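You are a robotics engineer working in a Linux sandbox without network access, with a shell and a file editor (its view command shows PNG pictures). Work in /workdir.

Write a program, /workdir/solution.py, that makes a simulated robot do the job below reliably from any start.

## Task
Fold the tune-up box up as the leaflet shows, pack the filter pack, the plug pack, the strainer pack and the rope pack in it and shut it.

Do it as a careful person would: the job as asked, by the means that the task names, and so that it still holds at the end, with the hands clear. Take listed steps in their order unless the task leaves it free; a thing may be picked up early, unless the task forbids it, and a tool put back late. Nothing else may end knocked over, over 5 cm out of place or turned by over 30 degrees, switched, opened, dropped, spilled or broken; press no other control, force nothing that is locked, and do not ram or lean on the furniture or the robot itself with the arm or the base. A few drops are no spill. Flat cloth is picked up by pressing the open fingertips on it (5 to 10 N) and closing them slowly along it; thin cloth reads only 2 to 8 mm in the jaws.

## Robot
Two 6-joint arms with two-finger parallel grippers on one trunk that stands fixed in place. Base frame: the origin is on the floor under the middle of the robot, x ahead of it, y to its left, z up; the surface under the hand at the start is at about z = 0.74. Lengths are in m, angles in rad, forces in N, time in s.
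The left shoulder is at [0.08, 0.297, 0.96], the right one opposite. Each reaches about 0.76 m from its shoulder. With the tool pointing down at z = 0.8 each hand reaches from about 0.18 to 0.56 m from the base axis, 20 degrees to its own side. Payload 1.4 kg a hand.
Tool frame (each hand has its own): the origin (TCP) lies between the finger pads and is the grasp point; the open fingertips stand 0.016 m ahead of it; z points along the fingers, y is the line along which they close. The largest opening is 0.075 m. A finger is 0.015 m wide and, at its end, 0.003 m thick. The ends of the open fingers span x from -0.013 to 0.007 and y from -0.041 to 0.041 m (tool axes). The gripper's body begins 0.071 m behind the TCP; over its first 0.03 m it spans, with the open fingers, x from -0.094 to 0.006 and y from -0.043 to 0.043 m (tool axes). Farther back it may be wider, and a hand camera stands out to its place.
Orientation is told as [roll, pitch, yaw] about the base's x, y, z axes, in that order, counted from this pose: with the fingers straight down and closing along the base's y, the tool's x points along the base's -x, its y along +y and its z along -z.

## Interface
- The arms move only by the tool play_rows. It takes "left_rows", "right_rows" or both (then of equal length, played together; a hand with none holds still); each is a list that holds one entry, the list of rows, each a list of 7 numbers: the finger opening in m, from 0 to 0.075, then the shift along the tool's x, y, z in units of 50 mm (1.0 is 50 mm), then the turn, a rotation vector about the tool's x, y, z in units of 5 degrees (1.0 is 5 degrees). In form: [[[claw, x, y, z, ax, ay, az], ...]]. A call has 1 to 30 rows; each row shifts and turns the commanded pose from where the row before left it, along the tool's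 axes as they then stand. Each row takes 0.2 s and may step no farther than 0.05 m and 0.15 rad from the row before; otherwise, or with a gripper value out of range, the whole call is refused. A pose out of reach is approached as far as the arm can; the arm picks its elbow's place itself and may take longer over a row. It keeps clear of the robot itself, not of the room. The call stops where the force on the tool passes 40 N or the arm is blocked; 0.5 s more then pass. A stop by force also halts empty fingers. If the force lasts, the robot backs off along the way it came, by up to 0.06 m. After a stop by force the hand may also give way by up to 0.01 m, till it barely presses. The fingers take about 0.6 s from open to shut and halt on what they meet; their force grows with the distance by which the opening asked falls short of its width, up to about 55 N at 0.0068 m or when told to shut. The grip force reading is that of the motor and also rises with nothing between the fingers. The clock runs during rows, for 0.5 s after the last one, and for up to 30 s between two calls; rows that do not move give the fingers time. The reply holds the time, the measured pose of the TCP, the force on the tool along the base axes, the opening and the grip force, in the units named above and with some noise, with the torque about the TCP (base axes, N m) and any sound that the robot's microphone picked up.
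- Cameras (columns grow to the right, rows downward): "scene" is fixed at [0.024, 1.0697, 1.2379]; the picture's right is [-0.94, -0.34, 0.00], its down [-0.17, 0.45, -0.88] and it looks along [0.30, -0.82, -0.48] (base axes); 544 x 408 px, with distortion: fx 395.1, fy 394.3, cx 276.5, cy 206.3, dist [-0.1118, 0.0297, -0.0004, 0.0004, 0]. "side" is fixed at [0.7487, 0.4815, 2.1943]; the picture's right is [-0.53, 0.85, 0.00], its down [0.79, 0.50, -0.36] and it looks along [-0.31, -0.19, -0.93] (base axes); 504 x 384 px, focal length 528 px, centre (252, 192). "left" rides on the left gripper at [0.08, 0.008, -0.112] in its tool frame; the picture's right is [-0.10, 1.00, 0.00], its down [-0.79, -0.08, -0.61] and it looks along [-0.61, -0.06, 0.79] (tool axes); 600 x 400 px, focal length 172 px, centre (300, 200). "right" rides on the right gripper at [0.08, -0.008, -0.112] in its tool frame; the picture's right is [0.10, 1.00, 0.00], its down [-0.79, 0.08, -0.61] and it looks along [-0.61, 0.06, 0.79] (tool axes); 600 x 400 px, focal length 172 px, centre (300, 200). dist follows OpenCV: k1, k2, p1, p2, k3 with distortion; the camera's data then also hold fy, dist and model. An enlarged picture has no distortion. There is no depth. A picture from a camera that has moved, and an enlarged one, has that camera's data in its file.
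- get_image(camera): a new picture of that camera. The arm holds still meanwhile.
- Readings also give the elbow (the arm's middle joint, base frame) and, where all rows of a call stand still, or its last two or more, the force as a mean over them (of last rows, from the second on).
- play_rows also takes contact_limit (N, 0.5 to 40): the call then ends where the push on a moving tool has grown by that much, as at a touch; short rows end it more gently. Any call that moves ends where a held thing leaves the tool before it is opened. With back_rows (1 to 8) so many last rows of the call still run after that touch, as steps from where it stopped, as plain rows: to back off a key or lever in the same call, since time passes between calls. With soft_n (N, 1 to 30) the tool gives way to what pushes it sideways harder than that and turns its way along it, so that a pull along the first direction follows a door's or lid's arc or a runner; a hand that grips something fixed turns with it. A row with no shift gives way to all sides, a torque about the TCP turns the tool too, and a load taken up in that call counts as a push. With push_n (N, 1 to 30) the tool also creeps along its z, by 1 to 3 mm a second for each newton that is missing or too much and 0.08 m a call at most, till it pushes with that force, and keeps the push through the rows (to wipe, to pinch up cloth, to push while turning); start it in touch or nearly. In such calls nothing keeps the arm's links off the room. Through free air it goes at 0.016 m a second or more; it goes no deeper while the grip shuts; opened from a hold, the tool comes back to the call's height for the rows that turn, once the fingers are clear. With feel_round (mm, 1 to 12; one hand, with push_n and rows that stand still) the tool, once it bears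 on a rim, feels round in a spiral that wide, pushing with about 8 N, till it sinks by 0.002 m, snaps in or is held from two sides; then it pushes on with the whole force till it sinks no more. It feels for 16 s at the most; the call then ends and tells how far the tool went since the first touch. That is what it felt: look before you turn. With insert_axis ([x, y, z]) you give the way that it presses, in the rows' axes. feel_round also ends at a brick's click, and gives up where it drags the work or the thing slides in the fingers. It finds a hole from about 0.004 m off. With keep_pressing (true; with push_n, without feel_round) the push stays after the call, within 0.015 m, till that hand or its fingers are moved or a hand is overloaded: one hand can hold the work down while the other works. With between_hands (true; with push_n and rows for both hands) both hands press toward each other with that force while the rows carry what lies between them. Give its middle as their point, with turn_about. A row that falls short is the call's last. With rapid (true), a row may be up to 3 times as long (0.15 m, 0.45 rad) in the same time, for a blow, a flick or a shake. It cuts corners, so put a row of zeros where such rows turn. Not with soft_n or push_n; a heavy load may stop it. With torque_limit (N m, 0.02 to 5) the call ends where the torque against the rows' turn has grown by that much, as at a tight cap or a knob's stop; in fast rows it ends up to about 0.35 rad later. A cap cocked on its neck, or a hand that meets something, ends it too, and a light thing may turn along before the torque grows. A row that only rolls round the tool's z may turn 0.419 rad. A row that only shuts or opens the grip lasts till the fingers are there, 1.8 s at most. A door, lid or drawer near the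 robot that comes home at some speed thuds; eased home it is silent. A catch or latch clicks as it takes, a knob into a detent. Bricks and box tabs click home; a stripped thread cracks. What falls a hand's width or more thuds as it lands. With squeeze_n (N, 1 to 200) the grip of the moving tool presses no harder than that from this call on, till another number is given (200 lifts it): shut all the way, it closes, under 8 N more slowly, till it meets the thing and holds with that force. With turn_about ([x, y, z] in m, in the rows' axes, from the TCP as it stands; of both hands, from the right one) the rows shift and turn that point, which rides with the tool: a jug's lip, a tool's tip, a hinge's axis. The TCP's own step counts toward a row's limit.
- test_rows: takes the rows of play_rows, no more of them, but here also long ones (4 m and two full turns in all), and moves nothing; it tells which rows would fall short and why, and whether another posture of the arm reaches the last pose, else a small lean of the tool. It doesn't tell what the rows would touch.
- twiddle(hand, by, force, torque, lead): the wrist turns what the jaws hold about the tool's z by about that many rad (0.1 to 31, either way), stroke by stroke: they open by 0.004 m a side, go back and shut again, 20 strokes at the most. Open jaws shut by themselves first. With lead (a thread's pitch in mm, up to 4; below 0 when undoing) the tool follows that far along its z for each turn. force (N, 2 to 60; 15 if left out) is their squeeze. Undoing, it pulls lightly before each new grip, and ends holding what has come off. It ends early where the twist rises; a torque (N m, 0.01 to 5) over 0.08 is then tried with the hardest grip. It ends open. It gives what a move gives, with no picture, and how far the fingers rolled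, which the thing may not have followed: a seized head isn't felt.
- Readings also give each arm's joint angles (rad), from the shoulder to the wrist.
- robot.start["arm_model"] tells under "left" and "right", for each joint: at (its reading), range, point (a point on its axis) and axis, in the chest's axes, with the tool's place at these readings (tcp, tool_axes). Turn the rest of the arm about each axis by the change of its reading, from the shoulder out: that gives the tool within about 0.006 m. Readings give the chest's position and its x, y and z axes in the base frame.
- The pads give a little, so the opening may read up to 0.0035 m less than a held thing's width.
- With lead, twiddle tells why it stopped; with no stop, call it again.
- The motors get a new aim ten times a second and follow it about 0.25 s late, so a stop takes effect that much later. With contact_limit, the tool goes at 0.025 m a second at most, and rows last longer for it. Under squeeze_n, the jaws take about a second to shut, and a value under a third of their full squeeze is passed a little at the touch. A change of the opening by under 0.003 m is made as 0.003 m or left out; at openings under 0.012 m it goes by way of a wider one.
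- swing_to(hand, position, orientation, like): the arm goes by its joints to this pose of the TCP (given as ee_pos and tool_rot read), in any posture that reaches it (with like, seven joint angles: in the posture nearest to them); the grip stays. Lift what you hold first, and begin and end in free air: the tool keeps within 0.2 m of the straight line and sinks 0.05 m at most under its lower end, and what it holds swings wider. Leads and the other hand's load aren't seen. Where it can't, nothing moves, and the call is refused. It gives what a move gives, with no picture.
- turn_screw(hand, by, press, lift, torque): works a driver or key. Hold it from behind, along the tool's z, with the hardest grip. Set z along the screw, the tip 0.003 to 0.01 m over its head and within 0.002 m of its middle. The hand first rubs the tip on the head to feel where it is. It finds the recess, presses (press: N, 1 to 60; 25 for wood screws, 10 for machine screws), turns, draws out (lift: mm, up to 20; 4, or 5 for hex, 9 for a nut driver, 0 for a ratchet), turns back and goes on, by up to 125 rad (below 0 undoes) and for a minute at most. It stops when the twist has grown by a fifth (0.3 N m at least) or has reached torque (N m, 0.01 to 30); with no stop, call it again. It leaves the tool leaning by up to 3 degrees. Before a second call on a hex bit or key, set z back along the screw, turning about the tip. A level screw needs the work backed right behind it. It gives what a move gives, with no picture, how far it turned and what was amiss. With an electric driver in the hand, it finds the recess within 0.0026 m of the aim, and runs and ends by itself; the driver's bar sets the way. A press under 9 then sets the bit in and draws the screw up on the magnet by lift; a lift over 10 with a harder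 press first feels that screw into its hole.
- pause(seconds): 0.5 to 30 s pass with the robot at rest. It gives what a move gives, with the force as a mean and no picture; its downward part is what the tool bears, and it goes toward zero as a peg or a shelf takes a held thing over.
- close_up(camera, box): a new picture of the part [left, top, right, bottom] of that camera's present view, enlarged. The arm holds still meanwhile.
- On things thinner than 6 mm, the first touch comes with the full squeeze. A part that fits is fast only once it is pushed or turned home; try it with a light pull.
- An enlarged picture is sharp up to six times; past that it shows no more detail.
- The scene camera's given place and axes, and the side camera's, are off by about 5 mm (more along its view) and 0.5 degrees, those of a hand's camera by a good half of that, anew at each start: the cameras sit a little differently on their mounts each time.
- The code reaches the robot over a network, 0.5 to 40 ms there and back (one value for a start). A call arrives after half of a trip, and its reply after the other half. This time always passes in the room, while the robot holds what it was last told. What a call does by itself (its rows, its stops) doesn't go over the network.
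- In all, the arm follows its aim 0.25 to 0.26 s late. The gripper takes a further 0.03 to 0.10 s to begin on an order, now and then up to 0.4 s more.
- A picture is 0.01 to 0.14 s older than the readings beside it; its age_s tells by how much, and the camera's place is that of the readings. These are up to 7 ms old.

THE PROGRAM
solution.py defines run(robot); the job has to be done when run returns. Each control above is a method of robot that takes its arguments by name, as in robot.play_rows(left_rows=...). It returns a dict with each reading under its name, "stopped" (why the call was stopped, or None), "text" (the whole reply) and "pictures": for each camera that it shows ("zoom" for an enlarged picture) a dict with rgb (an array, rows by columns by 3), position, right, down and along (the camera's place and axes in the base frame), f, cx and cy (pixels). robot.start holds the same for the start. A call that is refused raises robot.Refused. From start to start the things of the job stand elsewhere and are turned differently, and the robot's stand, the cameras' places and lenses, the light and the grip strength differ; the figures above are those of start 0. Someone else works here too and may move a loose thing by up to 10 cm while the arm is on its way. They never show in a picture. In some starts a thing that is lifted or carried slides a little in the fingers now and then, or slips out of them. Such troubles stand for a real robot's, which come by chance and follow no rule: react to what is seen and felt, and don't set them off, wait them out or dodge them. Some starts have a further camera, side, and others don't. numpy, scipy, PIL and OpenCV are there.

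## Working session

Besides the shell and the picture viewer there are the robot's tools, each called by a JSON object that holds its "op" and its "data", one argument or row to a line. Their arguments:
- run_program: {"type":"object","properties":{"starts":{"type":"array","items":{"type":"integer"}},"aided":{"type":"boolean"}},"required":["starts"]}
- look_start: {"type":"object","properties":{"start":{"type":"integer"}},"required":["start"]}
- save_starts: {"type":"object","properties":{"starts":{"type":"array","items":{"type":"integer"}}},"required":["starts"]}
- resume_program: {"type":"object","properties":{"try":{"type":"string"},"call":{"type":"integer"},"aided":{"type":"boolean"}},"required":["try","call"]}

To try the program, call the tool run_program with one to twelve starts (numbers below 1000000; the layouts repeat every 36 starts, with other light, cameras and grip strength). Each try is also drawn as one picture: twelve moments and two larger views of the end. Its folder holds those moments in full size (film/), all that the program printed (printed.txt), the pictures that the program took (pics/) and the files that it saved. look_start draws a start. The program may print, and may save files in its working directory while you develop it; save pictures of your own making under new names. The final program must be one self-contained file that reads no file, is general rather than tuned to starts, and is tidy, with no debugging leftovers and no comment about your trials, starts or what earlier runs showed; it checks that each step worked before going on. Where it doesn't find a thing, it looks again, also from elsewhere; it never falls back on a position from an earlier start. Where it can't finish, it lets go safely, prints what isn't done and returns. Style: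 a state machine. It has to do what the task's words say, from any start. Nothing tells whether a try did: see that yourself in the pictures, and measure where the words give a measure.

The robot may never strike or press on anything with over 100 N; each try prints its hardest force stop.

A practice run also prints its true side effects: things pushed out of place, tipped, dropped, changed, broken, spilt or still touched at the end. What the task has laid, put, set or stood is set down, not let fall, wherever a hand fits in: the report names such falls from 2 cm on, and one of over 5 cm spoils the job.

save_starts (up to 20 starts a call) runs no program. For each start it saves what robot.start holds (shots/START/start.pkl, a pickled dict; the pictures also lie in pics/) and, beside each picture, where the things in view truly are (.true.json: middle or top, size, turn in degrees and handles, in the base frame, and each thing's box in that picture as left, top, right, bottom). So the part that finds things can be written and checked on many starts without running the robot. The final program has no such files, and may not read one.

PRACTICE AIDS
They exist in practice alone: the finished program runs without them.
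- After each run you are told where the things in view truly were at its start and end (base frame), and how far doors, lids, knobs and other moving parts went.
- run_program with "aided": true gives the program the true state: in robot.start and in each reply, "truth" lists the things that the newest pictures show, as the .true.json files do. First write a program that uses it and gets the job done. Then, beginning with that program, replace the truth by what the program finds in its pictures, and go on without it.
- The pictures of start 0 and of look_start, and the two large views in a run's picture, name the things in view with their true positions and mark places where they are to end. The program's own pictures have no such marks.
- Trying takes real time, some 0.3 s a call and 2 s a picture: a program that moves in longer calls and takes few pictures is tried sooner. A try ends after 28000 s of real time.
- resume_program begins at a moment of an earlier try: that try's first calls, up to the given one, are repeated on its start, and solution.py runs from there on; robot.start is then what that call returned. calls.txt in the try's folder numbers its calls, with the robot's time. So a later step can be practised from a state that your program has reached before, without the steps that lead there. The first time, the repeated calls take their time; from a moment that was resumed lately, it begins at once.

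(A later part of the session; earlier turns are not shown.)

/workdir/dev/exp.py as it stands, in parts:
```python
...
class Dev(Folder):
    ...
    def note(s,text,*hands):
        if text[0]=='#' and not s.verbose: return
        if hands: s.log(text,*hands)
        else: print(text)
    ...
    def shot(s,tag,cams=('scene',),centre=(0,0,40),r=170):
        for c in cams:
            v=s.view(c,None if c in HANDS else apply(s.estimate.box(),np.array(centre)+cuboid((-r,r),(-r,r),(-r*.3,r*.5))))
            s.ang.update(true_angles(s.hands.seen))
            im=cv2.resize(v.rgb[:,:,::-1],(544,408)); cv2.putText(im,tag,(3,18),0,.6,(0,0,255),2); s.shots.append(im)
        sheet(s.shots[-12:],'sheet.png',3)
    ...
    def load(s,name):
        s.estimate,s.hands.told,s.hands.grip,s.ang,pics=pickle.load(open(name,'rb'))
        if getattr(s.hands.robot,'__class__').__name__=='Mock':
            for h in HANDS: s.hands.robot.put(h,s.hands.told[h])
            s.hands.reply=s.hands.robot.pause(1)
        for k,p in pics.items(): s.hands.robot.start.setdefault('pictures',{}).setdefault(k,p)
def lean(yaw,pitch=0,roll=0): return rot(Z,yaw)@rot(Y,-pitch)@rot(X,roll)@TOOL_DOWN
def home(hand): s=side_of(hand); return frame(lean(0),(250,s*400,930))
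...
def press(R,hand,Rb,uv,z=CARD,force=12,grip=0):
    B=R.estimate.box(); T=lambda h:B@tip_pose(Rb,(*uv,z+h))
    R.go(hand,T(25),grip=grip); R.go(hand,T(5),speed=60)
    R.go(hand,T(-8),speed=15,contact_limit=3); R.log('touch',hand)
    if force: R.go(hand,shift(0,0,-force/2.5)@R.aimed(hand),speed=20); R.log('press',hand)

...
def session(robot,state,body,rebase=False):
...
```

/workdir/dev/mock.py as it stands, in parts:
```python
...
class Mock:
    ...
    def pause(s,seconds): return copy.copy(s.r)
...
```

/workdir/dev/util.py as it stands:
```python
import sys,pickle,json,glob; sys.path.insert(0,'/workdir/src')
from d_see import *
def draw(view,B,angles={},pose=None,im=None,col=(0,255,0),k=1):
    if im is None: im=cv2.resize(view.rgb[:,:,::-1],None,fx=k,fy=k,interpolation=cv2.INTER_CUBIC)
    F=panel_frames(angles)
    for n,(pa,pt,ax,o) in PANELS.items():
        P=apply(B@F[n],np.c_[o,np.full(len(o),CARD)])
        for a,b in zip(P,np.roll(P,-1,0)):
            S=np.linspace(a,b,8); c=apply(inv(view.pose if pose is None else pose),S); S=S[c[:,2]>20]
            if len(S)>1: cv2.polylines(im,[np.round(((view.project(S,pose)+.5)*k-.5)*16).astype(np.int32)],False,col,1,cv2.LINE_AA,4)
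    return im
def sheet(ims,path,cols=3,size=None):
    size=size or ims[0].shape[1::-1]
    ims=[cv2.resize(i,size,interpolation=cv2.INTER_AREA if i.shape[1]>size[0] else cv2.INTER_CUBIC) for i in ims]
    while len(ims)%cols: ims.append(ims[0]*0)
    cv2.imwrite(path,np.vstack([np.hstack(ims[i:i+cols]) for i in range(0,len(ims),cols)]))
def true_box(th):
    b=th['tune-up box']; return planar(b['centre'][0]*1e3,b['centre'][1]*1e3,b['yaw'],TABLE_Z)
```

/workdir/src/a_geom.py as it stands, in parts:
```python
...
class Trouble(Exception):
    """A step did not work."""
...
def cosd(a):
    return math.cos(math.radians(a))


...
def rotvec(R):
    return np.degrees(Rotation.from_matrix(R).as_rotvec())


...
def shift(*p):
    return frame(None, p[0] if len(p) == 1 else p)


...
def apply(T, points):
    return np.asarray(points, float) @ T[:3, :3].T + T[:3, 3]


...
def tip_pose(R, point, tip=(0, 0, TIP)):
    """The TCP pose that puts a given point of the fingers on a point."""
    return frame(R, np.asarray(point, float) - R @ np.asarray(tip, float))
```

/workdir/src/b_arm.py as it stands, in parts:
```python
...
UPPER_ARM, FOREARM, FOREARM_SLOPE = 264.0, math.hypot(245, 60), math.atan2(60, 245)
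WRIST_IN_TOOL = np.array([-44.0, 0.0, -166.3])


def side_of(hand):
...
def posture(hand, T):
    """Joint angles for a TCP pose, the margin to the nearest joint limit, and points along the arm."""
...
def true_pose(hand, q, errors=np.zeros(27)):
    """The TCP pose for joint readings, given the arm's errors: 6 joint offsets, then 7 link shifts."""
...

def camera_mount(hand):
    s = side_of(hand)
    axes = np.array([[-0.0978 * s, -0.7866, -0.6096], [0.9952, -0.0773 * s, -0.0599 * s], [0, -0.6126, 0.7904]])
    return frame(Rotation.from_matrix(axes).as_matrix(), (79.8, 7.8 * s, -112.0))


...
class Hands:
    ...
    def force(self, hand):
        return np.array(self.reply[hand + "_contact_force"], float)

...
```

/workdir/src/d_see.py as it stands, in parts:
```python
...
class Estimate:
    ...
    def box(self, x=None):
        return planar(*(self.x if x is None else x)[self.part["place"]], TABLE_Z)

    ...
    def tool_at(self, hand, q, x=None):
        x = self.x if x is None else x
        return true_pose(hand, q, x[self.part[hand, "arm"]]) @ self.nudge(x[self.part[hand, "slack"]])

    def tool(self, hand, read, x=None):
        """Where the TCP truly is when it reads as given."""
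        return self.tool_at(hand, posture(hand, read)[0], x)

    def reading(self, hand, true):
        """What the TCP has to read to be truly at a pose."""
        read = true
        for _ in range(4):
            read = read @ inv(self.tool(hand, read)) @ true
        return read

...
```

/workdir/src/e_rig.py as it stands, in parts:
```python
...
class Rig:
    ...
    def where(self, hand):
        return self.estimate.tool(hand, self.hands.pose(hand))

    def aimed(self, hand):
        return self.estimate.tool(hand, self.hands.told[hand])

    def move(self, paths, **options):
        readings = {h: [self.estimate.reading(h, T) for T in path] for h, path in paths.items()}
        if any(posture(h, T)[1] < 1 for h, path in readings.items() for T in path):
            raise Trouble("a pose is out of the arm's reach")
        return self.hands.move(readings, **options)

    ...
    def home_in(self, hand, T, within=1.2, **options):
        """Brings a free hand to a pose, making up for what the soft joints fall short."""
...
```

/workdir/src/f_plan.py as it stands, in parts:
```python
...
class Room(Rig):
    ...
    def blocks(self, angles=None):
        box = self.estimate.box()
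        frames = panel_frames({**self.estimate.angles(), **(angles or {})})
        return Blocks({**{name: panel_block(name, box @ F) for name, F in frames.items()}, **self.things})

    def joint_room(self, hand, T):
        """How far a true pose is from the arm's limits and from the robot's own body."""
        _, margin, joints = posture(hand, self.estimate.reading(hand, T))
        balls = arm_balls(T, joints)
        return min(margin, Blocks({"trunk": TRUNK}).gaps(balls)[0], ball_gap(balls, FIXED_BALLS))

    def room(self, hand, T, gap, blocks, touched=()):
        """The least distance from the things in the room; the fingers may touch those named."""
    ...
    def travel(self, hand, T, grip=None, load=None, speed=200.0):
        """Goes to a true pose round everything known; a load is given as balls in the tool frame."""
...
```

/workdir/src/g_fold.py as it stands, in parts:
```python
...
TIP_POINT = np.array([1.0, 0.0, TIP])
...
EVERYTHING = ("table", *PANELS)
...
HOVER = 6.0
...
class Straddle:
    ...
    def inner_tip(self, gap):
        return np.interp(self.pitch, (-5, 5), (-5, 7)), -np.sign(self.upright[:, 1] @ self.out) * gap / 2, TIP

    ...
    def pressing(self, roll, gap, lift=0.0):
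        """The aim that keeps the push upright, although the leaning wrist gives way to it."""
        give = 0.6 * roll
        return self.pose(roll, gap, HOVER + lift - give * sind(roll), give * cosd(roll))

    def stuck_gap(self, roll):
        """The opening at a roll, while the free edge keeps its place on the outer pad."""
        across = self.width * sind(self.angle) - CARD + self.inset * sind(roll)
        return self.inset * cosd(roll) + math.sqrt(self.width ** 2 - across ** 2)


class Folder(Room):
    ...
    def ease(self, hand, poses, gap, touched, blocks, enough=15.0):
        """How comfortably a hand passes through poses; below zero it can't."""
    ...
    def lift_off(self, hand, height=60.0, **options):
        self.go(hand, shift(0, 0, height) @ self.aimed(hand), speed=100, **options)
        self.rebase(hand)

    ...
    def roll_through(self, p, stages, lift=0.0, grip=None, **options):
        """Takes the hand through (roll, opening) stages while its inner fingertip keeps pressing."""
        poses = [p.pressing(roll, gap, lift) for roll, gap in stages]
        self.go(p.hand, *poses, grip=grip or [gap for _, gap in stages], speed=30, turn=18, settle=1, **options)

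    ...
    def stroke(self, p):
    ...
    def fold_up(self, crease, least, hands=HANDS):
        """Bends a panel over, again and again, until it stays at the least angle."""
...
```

```bash
cd /workdir; cat src/g_fold.py
```

```text
from f_plan import *


# ---------------------------------------------------------------- folding

TIP_POINT = np.array([1.0, 0.0, TIP])
TIP_CORNERS = cuboid((-6, 6), (-3, 3), (0,))
EVERYTHING = ("table", *PANELS)
FLAT = 6.0
HOVER = 6.0
EAR_PEAK = 148.0


def leaning(tilt, toward, camera):
    """Tool orientation that leans from the vertical toward one heading, with the camera toward another."""
    return rot(rot(Z, toward) @ Y, tilt) @ aim(-Z, rot(Z, camera) @ X)


def leanings(tilts):
    return [(tilt, leaning(tilt, toward, camera)) for tilt in tilts for camera in range(0, 360, 45)
            for toward in (range(0, 360, 45) if tilt else (0,))]


def outward_of(crease):
    """The way from a crease to its panel's free edge, in the flat blank."""
    return np.cross(Z, PANELS[crease][2])


def width_of(crease):
    _, point, _, outline = PANELS[crease]
    return 58.3 if crease == "ridge" else ((outline - point[:2]) @ outward_of(crease)[:2]).max()


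def spot_on(crease, along, out):
    """A point of the flat blank's underside, so far along a crease and out from it."""
    _, point, axis, _ = PANELS[crease]
    return (point + along * np.abs(axis) + out * outward_of(crease)) * (1, 1, 0)


class Straddle:
    """Open fingers astride a crease: the inner one stands on the flat card, the outer one beyond the free edge."""

    def __init__(self, estimate, hand, crease, along, side, pitch):
        self.estimate, self.hand, self.crease = estimate, hand, crease
        self.along, self.side, self.pitch = along, side, pitch
        self.place()

    def place(self):
        """Lays out the inner fingertip's spot, as far from the crease as the opening allows."""
        parent, _, axis, _ = PANELS[self.crease]
        F = self.estimate.frames()[parent]
        angles = self.estimate.angles()
        self.angle = angles[self.crease] + angles["inner"] * (self.crease == "ridge")
        self.width = width_of(self.crease)
        spare = 4.5 if self.angle < FLAT else 6.0
        self.inset = min(0.85 * self.width, OPEN - spare - self.width * cosd(0.88 * self.angle))
        self.point = apply(F, spot_on(self.crease, self.along, -self.inset) + CARD * Z)
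        self.axis, self.out = F[:3, :3] @ axis, F[:3, :3] @ outward_of(self.crease)
        self.upright = aim(-Z, self.side * self.axis) @ rot(Y, self.pitch)

    def inner_tip(self, gap):
        return np.interp(self.pitch, (-5, 5), (-5, 7)), -np.sign(self.upright[:, 1] @ self.out) * gap / 2, TIP

    def pose(self, roll, gap=OPEN, height=0.0, inward=0.0):
        return tip_pose(rot(self.axis, roll) @ self.upright, self.point + height * Z - inward * self.out,
                        self.inner_tip(gap))

    def pressing(self, roll, gap, lift=0.0):
        """The aim that keeps the push upright, although the leaning wrist gives way to it."""
        give = 0.6 * roll
        return self.pose(roll, gap, HOVER + lift - give * sind(roll), give * cosd(roll))

    def stuck_gap(self, roll):
        """The opening at a roll, while the free edge keeps its place on the outer pad."""
        across = self.width * sind(self.angle) - CARD + self.inset * sind(roll)
        return self.inset * cosd(roll) + math.sqrt(self.width ** 2 - across ** 2)


class Folder(Room):
    # -- choosing postures

    def ease(self, hand, poses, gap, touched, blocks, enough=15.0):
        """How comfortably a hand passes through poses; below zero it can't."""
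        least = enough
        for T, around in zip(poses, blocks if isinstance(blocks, list) else itertools.repeat(blocks)):
            if posture(hand, T)[1] < -3:
                return -99.0
            least = min(least, self.joint_room(hand, T) - 5, self.room(hand, T, gap, around, touched))
            if least < 0:
                return -99.0
        return least

    def best(self, rated, what):
        score, choice = max(rated, key=lambda option: option[0], default=(-99.0, None))
        self.note(f"best {what}: {score:.1f}")
        if score < -50:
            raise Trouble("no room to " + what)
        return choice

    def low_panels(self):
        """The table and the panels that lie on it."""
        return ["table"] + [name for name, slab in zip(PANELS, panel_slabs(self.estimate.frames()))
                            if slab[:, 2].max() < TABLE_Z + 14]

    def holds(self, hand, spots, blocks):
        """Ways to hold the floor down, each as (ease, cost, pose)."""
        box, low, ways = self.estimate.box(), self.low_panels(), []
        for (cost, spot), (tilt, R) in itertools.product(spots, leanings((0, 15, 28))):
            if R[1, 2] * side_of(hand) < 0.01:
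                T = tip_pose(R, apply(box, (*spot, CARD)), TIP_POINT)
                ways.append((self.ease(hand, [T] * len(blocks), 0, low, blocks), cost + 0.12 * tilt, T))
        return [way for way in ways if way[0] >= 0]

    def plan_together(self, hand, jobs, spots, blocks, what):
        """Picks a hold for the other hand and, for each job, one of its ways (ease, cost, balls, details)."""
        jobs = [sorted((way for way in ways if way[0] >= 0), key=lambda way: way[1] - way[0])[:25] for ways in jobs]
        rated = []
        for ease, cost, T in self.holds(other(hand), spots, blocks) if all(jobs) else ():
            holder = coarse_balls(other(hand), T, 0)
            picks = []
            for ways in jobs:
                rooms = [min(ease, way[0], ball_gap(way[2], holder) - 14) for way in ways]
                picks.append(max(((room - way[1] if room >= 0 else -99.0, way[3]) for room, way in zip(rooms, ways)),
                                 key=lambda pick: pick[0]))
            rated.append((np.mean([p[0] for p in picks]) - cost if min(p[0] for p in picks) > -50 else -99.0,
                          (T, [p[1] for p in picks])))
        return self.best(rated, what)

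    def way_through(self, hand, poses, gaps, touched, blocks, cost, details):
        ease = self.ease(hand, poses, max(gaps), touched, blocks)
        balls = np.vstack([coarse_balls(hand, T, gap) for T, gap in zip(poses, gaps)]) if ease >= 0 else None
        return ease, cost, balls, details

    # -- holding the blank down

    def bear_down(self, hand, T, force, within=1.5):
        """Presses at a pose. Until the hand is rebased, it goes on pressing at poses HOVER above the surface."""
        self.home_in(hand, shift(0, 0, HOVER) @ T, within=within)
        self.go(hand, settle=6, push_n=force)
        self.note("#pressed", hand)

    def hold_down(self, hand, T):
        self.travel(hand, shift(0, 0, 60) @ T, grip=0)
        self.bear_down(hand, T, 14, within=4)
        self.note("hold", hand)

    def lift_off(self, hand, height=60.0, **options):
        self.go(hand, shift(0, 0, height) @ self.aimed(hand), speed=100, **options)
        self.rebase(hand)

    # -- folding a panel up with one hand

    def plan_straddle(self, creases, hands):
        blocks, rated = self.blocks(), []
        for crease, hand, side, pitch in itertools.product(creases, hands, (-1, 1), (-20, -10, 0, 10, 20)):
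            middle, span = (237, 25) if "wing" in crease else (0, 20 if crease == "ridge" else 50)
            for along in (middle - span, middle, middle + span):
                p = Straddle(self.estimate, hand, crease, along, side, pitch)
                poses = [p.pose(-3, height=40), p.pose(-3, height=-8), p.pressing(40, 55, -12), p.pressing(35, 13, -12)]
                rated.append((self.ease(hand, poses, OPEN, EVERYTHING, blocks, 25) - 0.25 * abs(pitch)
                              - 0.02 * abs(along - middle), p))
        return self.best(rated, "fold the " + " or ".join(creases))

    def roll_through(self, p, stages, lift=0.0, grip=None, **options):
        """Takes the hand through (roll, opening) stages while its inner fingertip keeps pressing."""
        poses = [p.pressing(roll, gap, lift) for roll, gap in stages]
        self.go(p.hand, *poses, grip=grip or [gap for _, gap in stages], speed=30, turn=18, settle=1, **options)

    def prise(self, p):
        """Stands the outer finger on the table, squeezes the edge of a flat panel and rolls it up a little."""
        hand, roll = p.hand, -3.0
        self.bear_down(hand, p.pose(roll), 23)
        for _ in range(6):
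            torque = np.dot(self.hands.reply[hand + "_wrist_torque"], p.axis)
            self.note(f"#level {roll:.1f} lever {1000 * torque / self.hands.force(hand)[2]:.0f}", hand)
            if 1000 * torque < 28 * self.hands.force(hand)[2]:
                break
            roll += 0.8
            self.go(hand, p.pose(roll, height=HOVER), settle=1, push_n=23)
        self.go(hand, grip=50, settle=3, squeeze_n=16)
        self.note("#shut", hand)
        gap = self.hands.gap(hand)
        if gap > 55:
            self.go(hand, p.pressing(17, gap - 3), grip=50, turn=15, settle=1)
            self.note("#rolled", hand)
            self.hands.pause(3)
        self.go(hand, p.pose(16, gap, 22), grip=self.hands.gap(hand) + 4, squeeze_n=200)

    def lever(self, p):
        """Rolls a low panel up by its edge, which sticks to the outer finger."""
        hand = p.hand
        self.bear_down(hand, p.pose(0), 21)
        self.go(hand, p.pose(0, p.stuck_gap(0), HOVER), grip=34, settle=3, squeeze_n=9)
        self.note(f"#caught {p.stuck_gap(0):.0f}", hand)
        self.roll_through(p, [(roll, p.stuck_gap(roll) - 2) for roll in (14, 28, 40)], grip=34)
        self.hands.pause(6)
        self.note("held", hand)
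        self.roll_through(p, [(30, 62), (12, OPEN)], lift=2, squeeze_n=200)

    def clamp(self, p):
        """Bends a raised panel far over with the outer finger."""
        hand, roll = p.hand, 35.0
        self.bear_down(hand, p.pose(0), 17)
        parallel = p.inset * cosd(roll) + 5
        stages = [(0, 66), (9, 54), (18, 0.5 * (54 + parallel)), (roll, parallel), (roll, 13)]
        self.roll_through(p, stages, squeeze_n=14)
        self.note("#peak", hand)
        self.hands.pause(10)
        self.note("held", hand)
        self.roll_through(p, [(roll, 40), (12, 68)], lift=2, squeeze_n=200)

    def stroke(self, p):
        self.travel(p.hand, p.pose(0, height=max(40, p.width * sind(p.angle) + 12)), grip=OPEN)
        self.look(p.hand)
        p.place()
        (self.prise if p.angle < FLAT else self.lever if p.angle < 39 else self.clamp)(p)
        self.go(p.hand, p.pose(10, height=30), p.pose(0, height=75), grip=[OPEN, OPEN], speed=100)
        self.rebase(p.hand)
        self.disturbed(p.crease)

    def fold_up(self, crease, least, hands=HANDS):
        """Bends a panel over, again and again, until it stays at the least angle."""
        p = self.plan_straddle([crease], hands)
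        for _ in range(6):
            p.place()
            if p.angle >= least:
                return
            self.stroke(p)
        raise Trouble(f"the {crease} does not stay up")

    # -- moving the blank

    def drag(self, hand, crease, goal):
        """Takes a raised side wall by its faces and slides the blank to a new place."""
        box, blocks, rated = self.estimate.box(), self.blocks(), []
        for along, side, pitch in itertools.product((-40, 0, 40), (-1, 1), (-20, 0, 20)):
            point = apply(panel_frames(self.estimate.angles())[crease], spot_on(crease, along, 25) + CARD / 2 * Z)
            grasp = tip_pose(aim(-Z, side * Y) @ rot(Y, pitch), point, TIP_POINT)
            ease = min(self.ease(hand, [box @ grasp], 30, EVERYTHING, blocks),
                       *(self.joint_room(hand, blend(box, goal, s) @ grasp) - 5 for s in (0.5, 1)))
            rated.append((ease - 0.1 * abs(pitch) if ease >= 0 else -99, grasp))
        grasp = self.best(rated, "take hold of the blank")
        self.travel(hand, shift(0, 0, 45) @ box @ grasp, grip=36)
        self.home_in(hand, box @ grasp, within=2)
        self.hands.set_grip(hand, 0, squeeze_n=25)
        self.note("gripped", hand)
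        self.go(hand, *[blend(box, goal, s) @ grasp for s in np.linspace(0, 1, 6)[1:]], speed=90, turn=20, settle=2)
        self.note("dragged", hand)
        arrived = self.where(hand) @ inv(grasp)
        self.estimate.x[self.estimate.part["place"]] = *arrived[:2, 3], heading(arrived[:, 0])
        self.hands.set_grip(hand, 30, squeeze_n=200)
        self.lift_off(hand)
        self.disturbed(crease)

    # -- turning the ears in

    def touching(self, R, angles, panel, spot):
        """The pose in which the closed fingers touch a panel's outer face at a spot, or else its free edge."""
        F = self.estimate.box() @ panel_frames({**self.estimate.angles(), **angles})[panel]
        normal = -F[:3, 2]
        T = tip_pose(R, apply(F, spot) - normal * (TIP_CORNERS @ R.T @ normal).min(), TIP_POINT)
        away = normal if normal[2] > 0.5 else unit(normal * (1, 1, 0))
        slab = Blocks({panel: panel_block(panel, F)})
        balls = finger_balls(T, 0)
        step = 0.0
        while (depth := -slab.gaps(balls + np.r_[step * away, 0])[0]) > 0.5:
            step += depth
        return shift(step * away) @ T

    def ear_pose(self, ear, R, angle):
        side = PANELS[ear][0]
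        return self.touching(R, {ear: angle}, ear, spot_on(ear, np.sign(PANELS[side][1][0]) * 121, 42))

    def plan_ears(self, hand, ears):
        """A hold on the floor and a tool orientation for each of two ears."""
        angles, jobs = np.linspace(-20, EAR_PEAK, 5), []
        for ear in ears:
            blocks = [self.blocks({ear: max(a, 0)}) for a in angles]
            ways = []
            for tilt, R in leanings((0, 20)):
                if posture(hand, self.ear_pose(ear, R, 90))[1] > 5:
                    poses = [self.ear_pose(ear, R, a) for a in angles]
                    ways.append(self.way_through(hand, poses, [0] * 5, [ear, *self.low_panels()], blocks, 0.1 * tilt, R))
            jobs.append(ways)
        v = PANELS[ears[0]][1][1]
        spots = [(0.04 * abs(u) + 0.04 * abs(w - v), (u, w)) for u in (-40, 0, 40) for w in (-0.25 * v, -0.7 * v)]
        return self.plan_together(hand, jobs, spots, [self.blocks({ear: a for ear in ears}) for a in (0, 140)],
                                  "turn the ears in")

    def turn_ear(self, hand, ear, R, peak):
        first = self.estimate.angles()[ear] - 22
        self.travel(hand, shift(0, 0, 50) @ self.ear_pose(ear, R, first), grip=0)
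        self.home_in(hand, self.ear_pose(ear, R, first), within=3)
        self.go(hand, *[self.ear_pose(ear, R, a) for a in np.linspace(first, peak, 9)[1:]], speed=70, settle=1)
        self.note("peak", hand)
        self.hands.pause(8)
        back = [self.ear_pose(ear, R, a) for a in np.linspace(peak, 60, 4)[1:]]
        self.go(hand, *back, shift(0, 0, 50) @ back[-1], speed=100)
        self.disturbed(ear)
```

```bash
cd /workdir; python3 - <<'E'
import sys,pickle; sys.path.insert(0,'/workdir/src')
from b_arm import *
np.set_printoptions(precision=2,suppress=True,linewidth=200)
D=pickle.load(open('runs/041_start21/k.pkl','rb'))
def jac(h,q):
    T=true_pose(h,q); J=[]
    for e in np.eye(6):
        U=true_pose(h,q+e*.01); J.append(np.r_[(U[:3,3]-T[:3,3])/1000,np.radians(rotvec(U[:3,:3]@T[:3,:3].T))]/np.radians(.01))
    return np.array(J).T
for tag,told,pose,qr,F,M,st in D:
    q=posture('left',pose)[0]; qc=posture('left',told)[0]
    J=jac('left',q)
    tipM=np.cross(pose[:3,2]*.016,F)
    print(tag[:5],'dq',(q-qc),'F',np.array(F),'M',np.array(M),'JtW',(J.T@np.r_[F,M])[3:],'tip',(J.T@np.r_[F,tipM])[3:], 'dp',pose[:3,3]-told[:3,3], 'S' if st else '')
E
```

```text
free dq [ 0.06  0.05 -0.1   0.13 -0.07 -0.03] F [-4.6  3.5  0.7] M [ 0.04 -0.02  0.04] JtW [ 1.42 -0.12  0.13] tip [ 1.49 -0.18  0.09] dp [-0.5  -0.35  0.1 ] 
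free dq [ 0.03 -0.08 -0.11  0.24  0.05  0.12] F [-1.  -0.8  1.5] M [ 0.03  0.01 -0.01] JtW [ 0.1  -0.19  0.05] tip [ 0.07 -0.22  0.06] dp [-0.19 -0.1   1.04] 
press dq [ 0.06 -0.14 -0.27  0.58  0.01  0.03] F [ 0.4 -0.1  4.7] M [ 0.05 -0.01  0.01] JtW [ 0.09  0.11 -0.  ] tip [ 0.05  0.07 -0.01] dp [-0.49 -0.09  2.15] 
press dq [ 0.09 -0.4  -0.3   0.88  0.01  0.05] F [ 0.1 -0.1  6.6] M [ 0.   -0.01  0.01] JtW [0.16 0.05 0.01] tip [ 0.16  0.04 -0.  ] dp [-0.72 -0.16  4.26] 
press dq [ 0.1  -0.67 -0.29  1.18  0.08  0.07] F [ 2.2 -1.3  9.5] M [0.03 0.   0.  ] JtW [-0.27  0.2  -0.05] tip [-0.34  0.19 -0.05] dp [-0.95  0.18  6.26] 
press dq [ 0.1  -0.73 -0.7   1.89  0.01  0.06] F [-0.5  0.  12.4] M [0.   0.02 0.  ] JtW [0.5  0.   0.02] tip [0.48 0.01 0.02] dp [-1.18  0.21  8.36] 
press dq [ 0.11 -1.02 -0.65  2.13  0.01  0.07] F [ 0.6 -1.7 17.5] M [ 0.05  0.05 -0.01] JtW [ 0.24 -0.02  0.01] tip [ 0.13 -0.03  0.02] dp [-1.41  0.34 10.37] 
side dq [ 0.21 -0.87 -0.6   3.12 -0.94  0.28] F [-3.6 -0.8 16.7] M [ 0.02 -0.01 -0.04] JtW [ 1.09 -0.44  0.13] tip [ 1.1  -0.52  0.17] dp [-7.63  1.46  9.81] 
side dq [-0.08 -1.12 -0.64  1.06  0.63 -0.28] F [ 2.1 -3.3 19. ] M [0.12 0.08 0.01] JtW [-0.27  0.05 -0.  ] tip [-0.5   0.02 -0.01] dp [ 4.41 -0.97 10.42] 
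side dq [ 0.29 -1.17 -0.57  0.97 -0.79  0.38] F [-0.1 -3.7 17.9] M [0.11 0.02 0.  ] JtW [-0.06 -0.3   0.1 ] tip [-0.21 -0.41  0.1 ] dp [-0.8  -5.96 10.33] 
side dq [-0.07 -0.96 -0.5   3.05  0.53 -0.28] F [-0.6  2.6 16.6] M [-0.04  0.01 -0.05] JtW [ 1.15  0.3  -0.09] tip [ 1.21  0.36 -0.04] dp [-2.53  6.15 10.2 ] 
twist dq [ 0.1  -1.04 -0.62  2.05  0.34  1.09] F [ 1.3 -3.  17.8] M [0.03 0.07 0.11] JtW [-0.12 -0.04  0.12] tip [-0.25 -0.04  0.01] dp [-1.19  0.51 10.38] 
free dq [ 0.19  0.2   0.09 -0.15  0.17 -0.13] F [ 0.3  0.1 -1.1] M [-0.03 -0.03  0.01] JtW [-0.11  0.04 -0.  ] tip [-0.07  0.05 -0.01] dp [-0.73 -0.32 -1.8 ] 
free dq [-0.01  0.   -0.1   0.36 -0.02  0.29] F [-0.8  1.3  1.1] M [ 0.01 -0.03  0.01] JtW [ 0.25  0.09 -0.03] tip [ 0.28  0.07 -0.02] dp [-0.71  0.46  0.02] 
free dq [-0.02 -0.13 -0.05  0.33  0.02  0.33] F [-0.5  0.4  1.7] M [0.02 0.05 0.01] JtW [ 0.07 -0.03  0.02] tip [ 0.02 -0.01  0.  ] dp [-0.44  0.33  0.73] 
press dq [-0.11 -0.4  -0.28  1.   -0.04  0.25] F [-3.7  3.1  9.8] M [0.07 0.04 0.  ] JtW [ 0.49 -0.06 -0.  ] tip [ 0.4  -0.08  0.01] dp [-0.16  0.84  2.75] 
press dq [-0.09 -0.7  -0.28  1.3   0.03  0.28] F [-4.9  4.8 14.1] M [0.14 0.02 0.02] JtW [ 0.68  0.07 -0.03] tip [ 0.56 -0.01 -0.01] dp [-0.29  0.98  4.45] 
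press dq [-0.03 -0.96 -0.41  1.82  0.1   0.34] F [-6.3  5.4 20.9] M [0.16 0.07 0.03] JtW [ 0.58 -0.05  0.01] tip [ 0.38 -0.12  0.02] dp [-0.63  0.91  6.26] 
side dq [ 0.1  -1.07 -0.44  3.26 -0.77  0.78] F [-8.   5.7 23.6] M [0.2  0.17 0.05] JtW [ 0.97 -0.3   0.11] tip [ 0.68 -0.37  0.07] dp [-7.17  1.71  5.59] 
side dq [-0.17 -0.8  -0.43  0.4   0.53 -0.33] F [-1.2  3.1 18.1] M [ 0.17  0.15 -0.02] JtW [-0.48  0.23 -0.09] tip [-0.8   0.26 -0.05] dp [ 5.11 -0.78  6.93] 
side dq [ 0.11 -0.74 -0.6   0.78 -0.92  0.68] F [-6.6  4.7 18.1] M [0.1  0.07 0.06] JtW [ 0.6  -0.24  0.1 ] tip [ 0.45 -0.31  0.06] dp [ 0.06 -5.45  6.84] 
side dq [-0.12 -1.1  -0.4   3.06  0.69 -0.47] F [-5.7  6.8 21.8] M [ 0.17  0.14 -0.03] JtW [ 0.81  0.17 -0.1 ] tip [ 0.56  0.19 -0.06] dp [-1.92  6.37  5.78] 
twist dq [ 0.07 -0.91 -0.5   1.82  0.32  0.75] F [-3.3  3.  20.5] M [0.2  0.19 0.03] JtW [-0.17  0.03  0.02] tip [-0.53  0.01 -0.  ] dp [-0.59  0.35  6.25] 
free dq [-0.1  -0.07  0.15  0.09 -0.03 -0.31] F [-0.9 -0.4 -1.4] M [ 0.02 -0.04 -0.01] JtW [ 0.18 -0.12  0.01] tip [ 0.21 -0.16  0.04] dp [-0.24  1.49 -0.38] 
free dq [ 0.12 -0.09  0.05  0.06  0.11 -0.13] F [-2.6  2.1  1. ] M [-0.06  0.02 -0.02] JtW [ 0.82  0.04 -0.13] tip [ 0.88  0.11 -0.11] dp [-0.33  0.04  0.42] 
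free dq [ 0.04 -0.02  0.06 -0.01 -0.02  0.06] F [-0.7 -0.1  1.3] M [ 0.01 -0.03 -0.05] JtW [ 0.21  0.   -0.05] tip [ 0.24 -0.03 -0.02] dp [-0.36 -0.1  -0.03] 
press dq [-0.02 -0.25 -0.03  0.49 -0.01  0.  ] F [-1.5 -0.1  4.5] M [ 0.02 -0.04 -0.02] JtW [ 0.61  0.05 -0.08] tip [ 0.67  0.02 -0.08] dp [-0.71  0.48  1.69] 
press dq [ 0.11 -0.35 -0.36  1.2   0.1   0.18] F [-1.  -0.4  8.5] M [ 0.   -0.02  0.03] JtW [ 0.8   0.16 -0.1 ] tip [ 0.85  0.19 -0.13] dp [-0.75  0.11  3.5 ] 
press dq [ 0.07 -0.6  -0.45  1.61  0.11  0.02] F [ 3.5 -4.2 14.9] M [0.04 0.07 0.02] JtW [ 0.09  0.25 -0.09] tip [-0.02  0.31 -0.08] dp [-0.7   0.43  5.21] 
press dq [ 0.15 -0.76 -0.58  2.2   0.27  0.02] F [ 2.1 -4.3 19.1] M [ 0.   -0.02  0.03] JtW [ 0.62  0.28 -0.12] tip [ 0.63  0.34 -0.16] dp [-1.24  0.86  6.92] 
side dq [ 0.27 -0.47 -0.49  3.29 -0.12  0.03] F [-1.7 -5.  14.7] M [ 0.08 -0.07 -0.07] JtW [ 1.01 -0.21 -0.1 ] tip [ 1.06 -0.32 -0.06] dp [-7.33  2.36  7.09] 
side dq [ 0.06 -0.65 -0.8   1.62  1.53 -0.6 ] F [ 3.8 -4.7 18. ] M [0.1  0.05 0.04] JtW [ 0.22  0.45 -0.12] tip [ 0.09  0.48 -0.13] dp [3.95 2.86 6.85] 
side dq [ 0.29 -0.75 -0.54  2.25  0.29 -0.18] F [ 0.3 -6.1 19.2] M [ 0.06 -0.05 -0.06] JtW [ 0.78 -0.02 -0.13] tip [ 0.8  -0.07 -0.09] dp [-1.86  0.7   6.91] 
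side dq [-0.11 -0.32 -0.11  2.4   2.87 -0.93] F [1.7 2.6 7.6] M [0.04 0.01 0.04] JtW [ 0.66  0.84 -0.22] tip [ 0.66  0.92 -0.25] dp [-1.62 11.81  7.03] 
twist dq [ 0.21 -0.35 -0.54  2.56  2.03 -0.12] F [ 1.1 -3.5 12.8] M [ 0.09 -0.09 -0.02] JtW [ 0.45  0.29 -0.09] tip [ 0.48  0.21 -0.1 ] dp [-1.23  6.51  7.14] 
free dq [ 0.05  0.1   0.21 -0.15  0.35 -0.14] F [-0.4 -0.6  0. ] M [0.04 0.01 0.  ] JtW [ 0.04 -0.09  0.02] tip [ 0.01 -0.13  0.02] dp [-0.44  1.29 -0.78] 
```

```bash
cd /workdir; python3 - <<'E'
import sys,pickle; sys.path.insert(0,'/workdir/src')
from b_arm import *
from scipy.optimize import least_squares
np.set_printoptions(precision=2,suppress=True,linewidth=200)
D=pickle.load(open('runs/041_start21/k.pkl','rb'))
def lev(h,q,p):
    a=apply(true_pose(h,q),p); return np.array([(apply(true_pose(h,q+.01*e),p)-a)/np.radians(.01)/1000 for e in np.eye(6)])
rows=[]
for tag,told,pose,qr,F,M,st in D:
    if tag in('twist',) or st: continue
    q=posture('left',pose)[0]; qc=posture('left',told)[0]
    rows.append((tag,q-qc,lev('left',q,(1,0,16)),np.array(F)))
fr=np.array([.08,.1,.1,.17,.12,.2])
def res(lk,show=False):
    k=np.exp(lk); out=[]
    for tag,dq,L,F in rows:
        A=np.vstack([L/k[:,None]/fr[:,None],np.diag([1/3,1/3,1/1.2])]); b=np.r_[dq/fr,F*[1/3,1/3,1/1.2]]
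        f=np.linalg.lstsq(A,b,rcond=None)[0]; out+=list(A@f-b)
        if show:
            g=np.linalg.lstsq(A[:6],b[:6],rcond=None)[0]; print(tag,F,g)
    return np.array(out)
r=least_squares(res,np.log([3.2,6.9,5.2,.35,.3,.17])); print(np.exp(r.x),np.exp(r.x)*57.3,np.std(r.fun)); res(r.x,True)
E
```

```text
[5.57 7.18 5.81 0.1  0.47 0.29] [319.17 411.44 332.86   5.92  27.17  16.61] 0.6571600860725415
free [-4.6  3.5  0.7] [-0.17 -0.15  0.37]
free [-1.  -0.8  1.5] [ 0.07 -0.11  1.89]
press [ 0.4 -0.1  4.7] [ 0.05 -0.29  3.93]
press [ 0.1 -0.1  6.6] [ 0.15 -0.6   7.35]
press [ 2.2 -1.3  9.5] [ 0.35 -0.77 10.48]
press [-0.5  0.  12.4] [ 0.35 -1.15 14.52]
press [ 0.6 -1.7 17.5] [ 0.47 -1.43 17.6 ]
side [-3.6 -0.8 16.7] [-1.25 -2.61 15.58]
side [ 2.1 -3.3 19. ] [ 1.69 -0.53 18.49]
side [-0.1 -3.7 17.9] [-0.79 -2.87 18.59]
side [-0.6  2.6 16.6] [ 1.32 -0.27 15.76]
free [ 0.3  0.1 -1.1] [ 0.06  0.44 -2.87]
free [-0.8  1.3  1.1] [-0.39  0.23  0.93]
free [-0.5  0.4  1.7] [-0.76  0.71  2.78]
press [-3.7  3.1  9.8] [-2.48  2.44  9.57]
press [-4.9  4.8 14.1] [-3.7   3.84 14.94]
press [-6.3  5.4 20.9] [-5.11  5.37 20.87]
side [-8.   5.7 23.6] [-6.91  4.5  23.11]
side [-1.2  3.1 18.1] [-3.53  5.44 17.96]
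side [-6.6  4.7 18.1] [-5.98  3.06 18.23]
side [-5.7  6.8 21.8] [-4.67  6.94 23.32]
free [-0.9 -0.4 -1.4] [ 0.1   0.09 -0.16]
free [-2.6  2.1  1. ] [ 0.28 -0.22  1.15]
free [-0.7 -0.1  1.3] [-0.08 -0.02 -0.19]
press [-1.5 -0.1  4.5] [ 0.42 -1.19  3.5 ]
press [-1.  -0.4  8.5] [ 1.29 -3.12  9.39]
press [ 3.5 -4.2 14.9] [ 1.93 -4.46 13.43]
press [ 2.1 -4.3 19.1] [ 2.67 -5.7  17.59]
side [-1.7 -5.  14.7] [ 1.42 -5.11 13.89]
side [ 3.8 -4.7 18. ] [ 4.49 -3.74 19.  ]
side [ 0.3 -6.1 19.2] [ 2.73 -6.01 18.29]
side [1.7 2.6 7.6] [4.36 3.77 7.4 ]
free [-0.4 -0.6  0. ] [-0.04  1.92 -3.18]
```

```bash
cd /workdir; cp runs/041_start21/a.pkl dev/a41.pkl; python3 - <<'E'
import re
s=open('src/b_arm.py').read()
s=s.replace('''WRIST_IN_TOOL = np.array([-44.0, 0.0, -166.3])
''','''WRIST_IN_TOOL = np.array([-44.0, 0.0, -166.3])
JOINT_STIFFNESS = np.array([4.0, 7.0, 5.5, 0.3, 0.3, 0.17])     # N m per degree
''')
s=s.replace('''def camera_mount(hand):''','''def joint_give(hand, q, point):
    """How far each joint gives way per newton along x, y and z at a point of the tool."""
    here = apply(true_pose(hand, q), point)
    levers = np.array([apply(true_pose(hand, q + 0.01 * e), point) - here for e in np.eye(6)]) / math.radians(10)
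    return levers / JOINT_STIFFNESS[:, None]


def camera_mount(hand):''')
open('src/b_arm.py','w').write(s)
s=open('src/e_rig.py').read()
s=s.replace('''    def move(self, paths, **options):''','''    def pushing(self, hand, T, force, point):
        """The aim at which the soft joints, held back at a pose, make a point of the tool exert a force."""
        q = posture(hand, self.estimate.reading(hand, T))[0]
        return self.estimate.tool_at(hand, q + joint_give(hand, q, point) @ force)

    def move(self, paths, **options):''')
open('src/e_rig.py','w').write(s)
E
cat > solution.py <<'E'
import sys; sys.path.insert(0,'/workdir/dev')
from exp import *
def run(robot): session(robot,'dev/a41.pkl',go)
def go(R,E,H):
    data=[]; h='left'; B=E.box()
    def rec(tag):
        r=H.reply; data.append((tag,H.told[h].copy(),H.pose(h),r['left_joint angles'],r['left_contact_force'],r['left_wrist_torque'],r['stopped']))
    for Rr in (lean(0,35,0),lean(0,-35,0),lean(0,0,-45)):
        T=tip_pose(Rr,(370,400,TABLE_Z+2),TIP_POINT)
        print(R.joint_room(h,T),R.room(h,T,0,R.blocks(),EVERYTHING))
        R.travel(h,shift(0,0,50)@T,grip=0)
        R.home_in(h,shift(0,0,6)@T); rec('free')
        rise=0
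        for f in (6,6,12,18,12,6):
            R.go(h,R.pushing(h,shift(0,0,rise)@T,-f*Z,TIP_POINT),speed=40,settle=3); rec('press')
            p=apply(R.where(h),TIP_POINT)-apply(T,TIP_POINT); rise=p[2]
            print(f,p,H.force(h),posture(h,H.pose(h))[0]-posture(h,H.told[h])[0])
        R.go(h,shift(0,0,50)@T,settle=1); rec('free')
    pickle.dump(data,open('k.pkl','wb'))
E
python3 dev/mock.py | grep -v '^[0-9]* \['
```

```text
26.492278074303556 42.37141024251707
8.378903681386078 16.246295073326337
23.22811328937695 33.254833995939066
calls 27
```

{"op": "resume_program", "data": {
  "try": "041_start21",
  "call": 635,
  "aided": true
}}

```text
start 21: the program ran to its end; ended at 1199 s after 30 calls; force stops 1, the hardest at 47 N; side effects: none; picture: runs/042_start21/film.png
truly, at the start (base frame, m): tune-up box middle [0.462, 0.039, 0.741], turned -1.0 degrees; filter pack middle [0.372, -0.276, 0.753], turned 173.0 degrees; tune-up box inside top [0.462, 0.041, 0.743], turned -1.0 degrees; plug pack middle [0.489, -0.223, 0.752], turned 16.0 degrees; strainer pack middle [0.621, -0.353, 0.754], turned 8.0 degrees; rope pack middle [0.631, -0.236, 0.752], turned -141.0 degrees; tune-up box left side middle [0.339, 0.042, 0.741], turned to 0.0 degrees (shut 90.0, open 0.0); tune-up box left front ear middle [0.337, -0.071, 0.741], turned to -0.0 degrees (shut 90.0, open 0.0); tune-up box left back ear middle [0.341, 0.154, 0.741], turned to 0.0 degrees (shut 90.0, open 0.0); tune-up box front wall middle [0.46, -0.074, 0.741], turned to -0.0 degrees (shut 90.0, open 0.0); tune-up box back wall middle [0.464, 0.153, 0.741], turned to -0.0 degrees (shut 90.0, open 0.0); tune-up box wall top middle [0.459, -0.104, 0.741],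 turned to -0.0 degrees (shut 90.0, open 0.0); tune-up box left lid wing middle [0.354, 0.266, 0.741], turned to 0.0 degrees (shut 90.0, open 0.0); tune-up box inner wall middle [0.459, -0.133, 0.741], turned to -0.0 degrees (shut 90.0, open 0.0); tune-up box lid middle [0.466, 0.261, 0.741], turned to 0.0 degrees (shut 90.0, open 0.0); tune-up box right side middle [0.585, 0.037, 0.741], turned to 0.0 degrees (shut 90.0, open 0.0)
truly, at the end (base frame, m): tune-up box middle [0.354, 0.016, 0.742], turned 17.0 degrees; filter pack middle [0.372, -0.276, 0.753], turned 173.0 degrees; tune-up box inside top [0.353, 0.018, 0.743], turned 17.0 degrees; plug pack middle [0.489, -0.223, 0.752], turned 16.0 degrees; strainer pack middle [0.621, -0.353, 0.754], turned 8.0 degrees; rope pack middle [0.631, -0.236, 0.752], turned -141.0 degrees; tune-up box lid flap middle [0.267, 0.306, 0.764], turned to 89.6 degrees (shut 90.0, open 0.0); tune-up box right lid wing middle [0.394, 0.263, 0.753], turned to 33.4 degrees (shut 90.0, open 0.0); tune-up box lid middle [0.29, 0.228, 0.741], turned to 0.0 degrees (shut 90.0, open 0.0); tune-up box right back ear middle [0.419, 0.154, 0.767], turned to 0.0 degrees (shut 90.0, open 0.0); tune-up box left lid wing middle [0.202, 0.205, 0.762], turned to 92.8 degrees (shut 90.0, open 0.0); tune-up box back wall middle [0.321, 0.125, 0.742], turned to -0.0 degrees (shut 90.0, open 0.0); tune-up box left front ear middle [0.289, -0.121, 0.768], turned to -1.0 degrees (shut 90.0, open 0.0); tune-up box inner wall middle [0.403, -0.149, 0.741], turned to -0.0 degrees (shut 90.0, open 0.0); tune-up box wall top middle [0.395, -0.121, 0.741], turned to 0.0 degrees (shut 90.0, open 0.0); tune-up box left back ear middle [0.224, 0.095, 0.768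], turned to -1.0 degrees (shut 90.0, open 0.0)
truly, parts that move: tune-up box left side turns from 90 (shut) to 0 (open) degrees: 0 at the start, 0 to 80.4 on the way, 80.4 at the end; tune-up box left front ear turns from 90 (shut) to 0 (open) degrees: -0 at the start, -1 to -0 on the way, -1 at the end; tune-up box left back ear turns from 90 (shut) to 0 (open) degrees: 0 at the start, -1 to 0 on the way, -1 at the end; tune-up box front wall turns from 90 (shut) to 0 (open) degrees: -0 at the start, -0 to -0 on the way, 0 at the end; tune-up box back wall turns from 90 (shut) to 0 (open) degrees: -0 at the start, -0 to -0 on the way, -0 at the end; tune-up box wall top turns from 90 (shut) to 0 (open) degrees: -0 at the start, -0 to -0 on the way, 0 at the end; tune-up box left lid wing turns from 90 (shut) to 0 (open) degrees: 0 at the start, 0 to 92.8 on the way, 92.8 at the end; tune-up box inner wall turns from 90 (shut) to 0 (open) degrees: -0 at the start, -0 to -0 on the way, -0 at the end
26.492278074303556 42.37141024251707
6 [-3.8 -1.8 -0.5] [-6.9 -0.7 22. ] [-0.1 -0.6 -0.1 -1.2 -0.7  0.1]
6 [-3.7 -2.  -0.9] [-10.5  -1.4  26.6] [-0.2 -0.6 -0.1 -1.2 -1.   0.2]
12 [-4.6 -2.  -1.8] [-9.1 -1.7 27.7] [-0.3 -0.8 -0.6 -2.7 -1.4  0.2]
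18 [-7.6 -2.7 -4.7] [-6.8 -0.4 29. ] [-0.3 -0.8 -0.8 -4.5 -1.9  0. ]
   !! stopped in row 3 (left hand): the force on the tool passed its limit at 47 N (the readings
12 [-1.9  0.9 -0.3] [-7.1  0.  18.1] [0. 0. 0. 0. 0. 0.]
6 [-2.9  0.9 -1.5] [-10.8  -0.8  27.8] [-0.1 -0.3  0.  -2.2  0.  -0. ]
8.378903681386078 16.246295073326337
6 [ 1.9 -0.2  1.8] [ 2.4 -0.2 10.2] [ 0.1 -0.6 -0.1  3.3  0.6  0.3]
6 [ 1.9 -0.2  2.2] [5.5 0.5 7.8] [ 0.2 -0.4 -0.1  3.2  0.7  0.3]
12 [ 3.4 -0.   0.2] [-0.8  0.  11.8] [ 0.1 -0.2 -0.7  6.4  1.   0.2]
18 [ 3.8  0.1 -1.1] [-0.9  0.9 16.8] [ 0.1 -0.4 -1.1 10.1  1.5  0.2]
12 [ 3.   0.8 -0.1] [ 6.9  0.1 14.5] [ 0.  -0.6 -0.6  6.8  1.1  0.2]
6 [1.8 0.6 1.8] [ 4.4  0.5 10.1] [ 0.1 -0.5 -0.3  3.5  0.8  0.3]
23.22811328937695 33.254833995939066
6 [ 0.9  2.3 -0.7] [1.8 0.3 6.4] [-0.2 -0.2 -0.4  2.6 -1.4  0.7]
6 [ 0.9  2.3 -0.7] [1.2 1.9 6.7] [-0.2 -0.2 -0.5  2.9 -1.5  0.6]
12 [ 1.7  2.6 -2.5] [-0.8  0.8 10.1] [-0.1 -0.3 -0.5  5.  -3.   1.7]
18 [ 1.6  2.9 -3.9] [ 0.2  1.2 17.6] [-0.2 -0.7 -0.4  7.6 -4.6  2.8]
12 [ 1.7  2.5 -3. ] [ 0.   2.8 13.1] [-0.3 -0.4 -0.8  5.8 -3.3  1.7]
6 [ 1.5  1.2 -1.4] [2.3 5.9 9.2] [-0.2 -0.3 -0.4  2.9 -1.9  1. ]
```

```bash
cd /workdir; cp runs/042_start21/a.pkl dev/a42.pkl; tail -1 runs/042_start21/calls.txt; cp src/g_fold.py dev/g_fold_v2.py; python3 - <<'E'
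s=open('src/g_fold.py').read()
a=s.index('    def inner_tip(self, gap):'); b=s.index('    def stuck_gap(self, roll):')
s=s[:a]+'''    def inner_tip(self, gap):
        x = np.interp(self.pitch, (-5, 5), (-5, 7))
        return np.array([x, -np.sign(self.upright[:, 1] @ self.out) * gap / 2, TIP])

    def pose(self, roll, gap=OPEN, height=0.0):
        return tip_pose(rot(self.axis, roll) @ self.upright, self.point + height * Z, self.inner_tip(gap))

    def stand_at(self, T, gap):
        """Takes over the spot where the inner fingertip really stands."""
        point = apply(T, self.inner_tip(gap))
        self.inset -= (point - self.point) @ self.out
        self.point = point

'''+s[b:]
a=s.index('    def bear_down(self'); b=s.index('    def lift_off(self')
s=s[:a]+'''    def press(self, hand, R, point, force, **options):
        """Turns the tool about the point where it touches, and presses down there."""
        T = tip_pose(R, apply(self.where(hand), point), point)
        return self.go(hand, self.pushing(hand, T, -force * Z, point), **{"speed": 60.0, "settle": 1, **options})

    def bear_down(self, hand, T, force, point=TIP_POINT, within=1.5):
        """Sets a point of the fingers down at a pose, feels the touch and presses."""
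        self.home_in(hand, shift(0, 0, HOVER) @ T, within=within)
        for depth in (3, 6, 9):
            self.go(hand, shift(0, 0, -depth) @ T, speed=25, settle=1)
            if self.hands.force(hand)[2] > 5 and self.where(hand)[2, 3] - self.aimed(hand)[2, 3] > 1:
                break
        else:
            raise Trouble("the fingers found nothing to press on")
        self.note(f"#touched {depth}", hand)
        self.press(hand, T[:3, :3], point, force + 0.3 * (force - self.hands.force(hand)[2]))
        self.note("#pressed", hand)

    def hold_down(self, hand, T):
        self.travel(hand, shift(0, 0, 60) @ T, grip=0)
        self.bear_down(hand, T, 14, within=4)
        self.note("hold", hand)

'''+s[b:]
a=s.index('                poses = [p.pose(-3, height=40)'); b=s.index('                rated.append((self.ease(hand, poses, OPEN, EVERYTHING, blocks, 25)')
s=s[:a]+'''                poses = [p.pose(-3, height=40), p.pose(-3, height=-8), p.pose(42, 55), p.pose(37, 13)]
'''+s[b:]
a=s.index('    def roll_through(self'); b=s.index('    def stroke(self')
s=s[:a]+'''    def roll_through(self, p, stages, force, grip=None, **options):
        """Takes the hand through (roll, opening) stages while its inner fingertip keeps pressing."""
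        p.stand_at(self.where(p.hand), self.hands.gap(p.hand))
        aims = [self.pushing(p.hand, p.pose(roll, gap), -force * Z, p.inner_tip(gap)) for roll, gap in stages]
        self.go(p.hand, *aims, grip=grip or [gap for _, gap in stages], speed=45, turn=20, **options)
        self.note(f"#roll {stages[-1][0]} inset {p.inset:.1f}", p.hand)

    def prise(self, p):
        """Stands the outer finger on the table, squeezes the edge of a flat panel and rolls it up a little."""
        hand, roll, outer_tip = p.hand, -3.0, p.inner_tip(-OPEN)
        self.bear_down(hand, p.pose(roll), 23, outer_tip)
        for _ in range(6):
            torque = np.dot(self.hands.reply[hand + "_wrist_torque"], p.axis)
            self.note(f"#level {roll:.1f} lever {1000 * torque / self.hands.force(hand)[2]:.0f}", hand)
            if 1000 * torque < 28 * self.hands.force(hand)[2]:
                break
            roll += 0.8
            self.press(hand, p.pose(roll)[:3, :3], outer_tip * (1, 0.5, 1), 23)
        self.go(hand, grip=50, settle=3, squeeze_n=16)
        self.note("#shut", hand)
        gap = self.hands.gap(hand)
        if gap > 55:
            self.roll_through(p, [(6, gap - 1), (17, gap - 3)], 18, grip=50)
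            self.hands.pause(3)
        self.roll_through(p, [(16, gap + 1)], 6, squeeze_n=200)

    def lever(self, p):
        """Rolls a low panel up by its edge, which sticks to the outer finger."""
        self.bear_down(p.hand, p.pose(0), 18, p.inner_tip(OPEN))
        self.roll_through(p, [(0, p.stuck_gap(0))], 18, grip=34, settle=3, squeeze_n=9)
        for rolls in ((10, 20), (30, 40)):
            self.roll_through(p, [(roll, p.stuck_gap(roll) - 2) for roll in rolls], 16, grip=34)
        self.hands.pause(6)
        self.note("held", p.hand)
        self.roll_through(p, [(30, 62), (12, OPEN)], 8, squeeze_n=200)

    def clamp(self, p):
        """Bends a raised panel far over with the outer finger."""
        roll = 35.0
        self.bear_down(p.hand, p.pose(0), 16, p.inner_tip(OPEN))
        parallel = p.inset * cosd(roll) + 5
        self.roll_through(p, [(0, 66), (9, 54), (18, 0.5 * (54 + parallel))], 16, squeeze_n=14)
        self.roll_through(p, [(roll, parallel)], 15)
        self.roll_through(p, [(roll, 13)], 15)
        self.hands.pause(10)
        self.note("held", p.hand)
        self.roll_through(p, [(roll, 40), (12, 68)], 8, squeeze_n=200)

'''+s[b:]
open('src/g_fold.py','w').write(s)
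E
cat > solution.py <<'E'
import sys; sys.path.insert(0,'/workdir/dev')
from exp import *
def run(robot): session(robot,'dev/a42.pkl',go)
def go(R,E,H):
    R.verbose=True
    R.travel('left',home('left'),grip=OPEN)
    R.fold_up('far wing',90)
    R.shot('wing')
E
python3 dev/mock.py | tail -5
```

```text
665 1198.7 s play_rows
best fold the far wing: 5.4
TROUBLE the fingers found nothing to press on
calls 6
```

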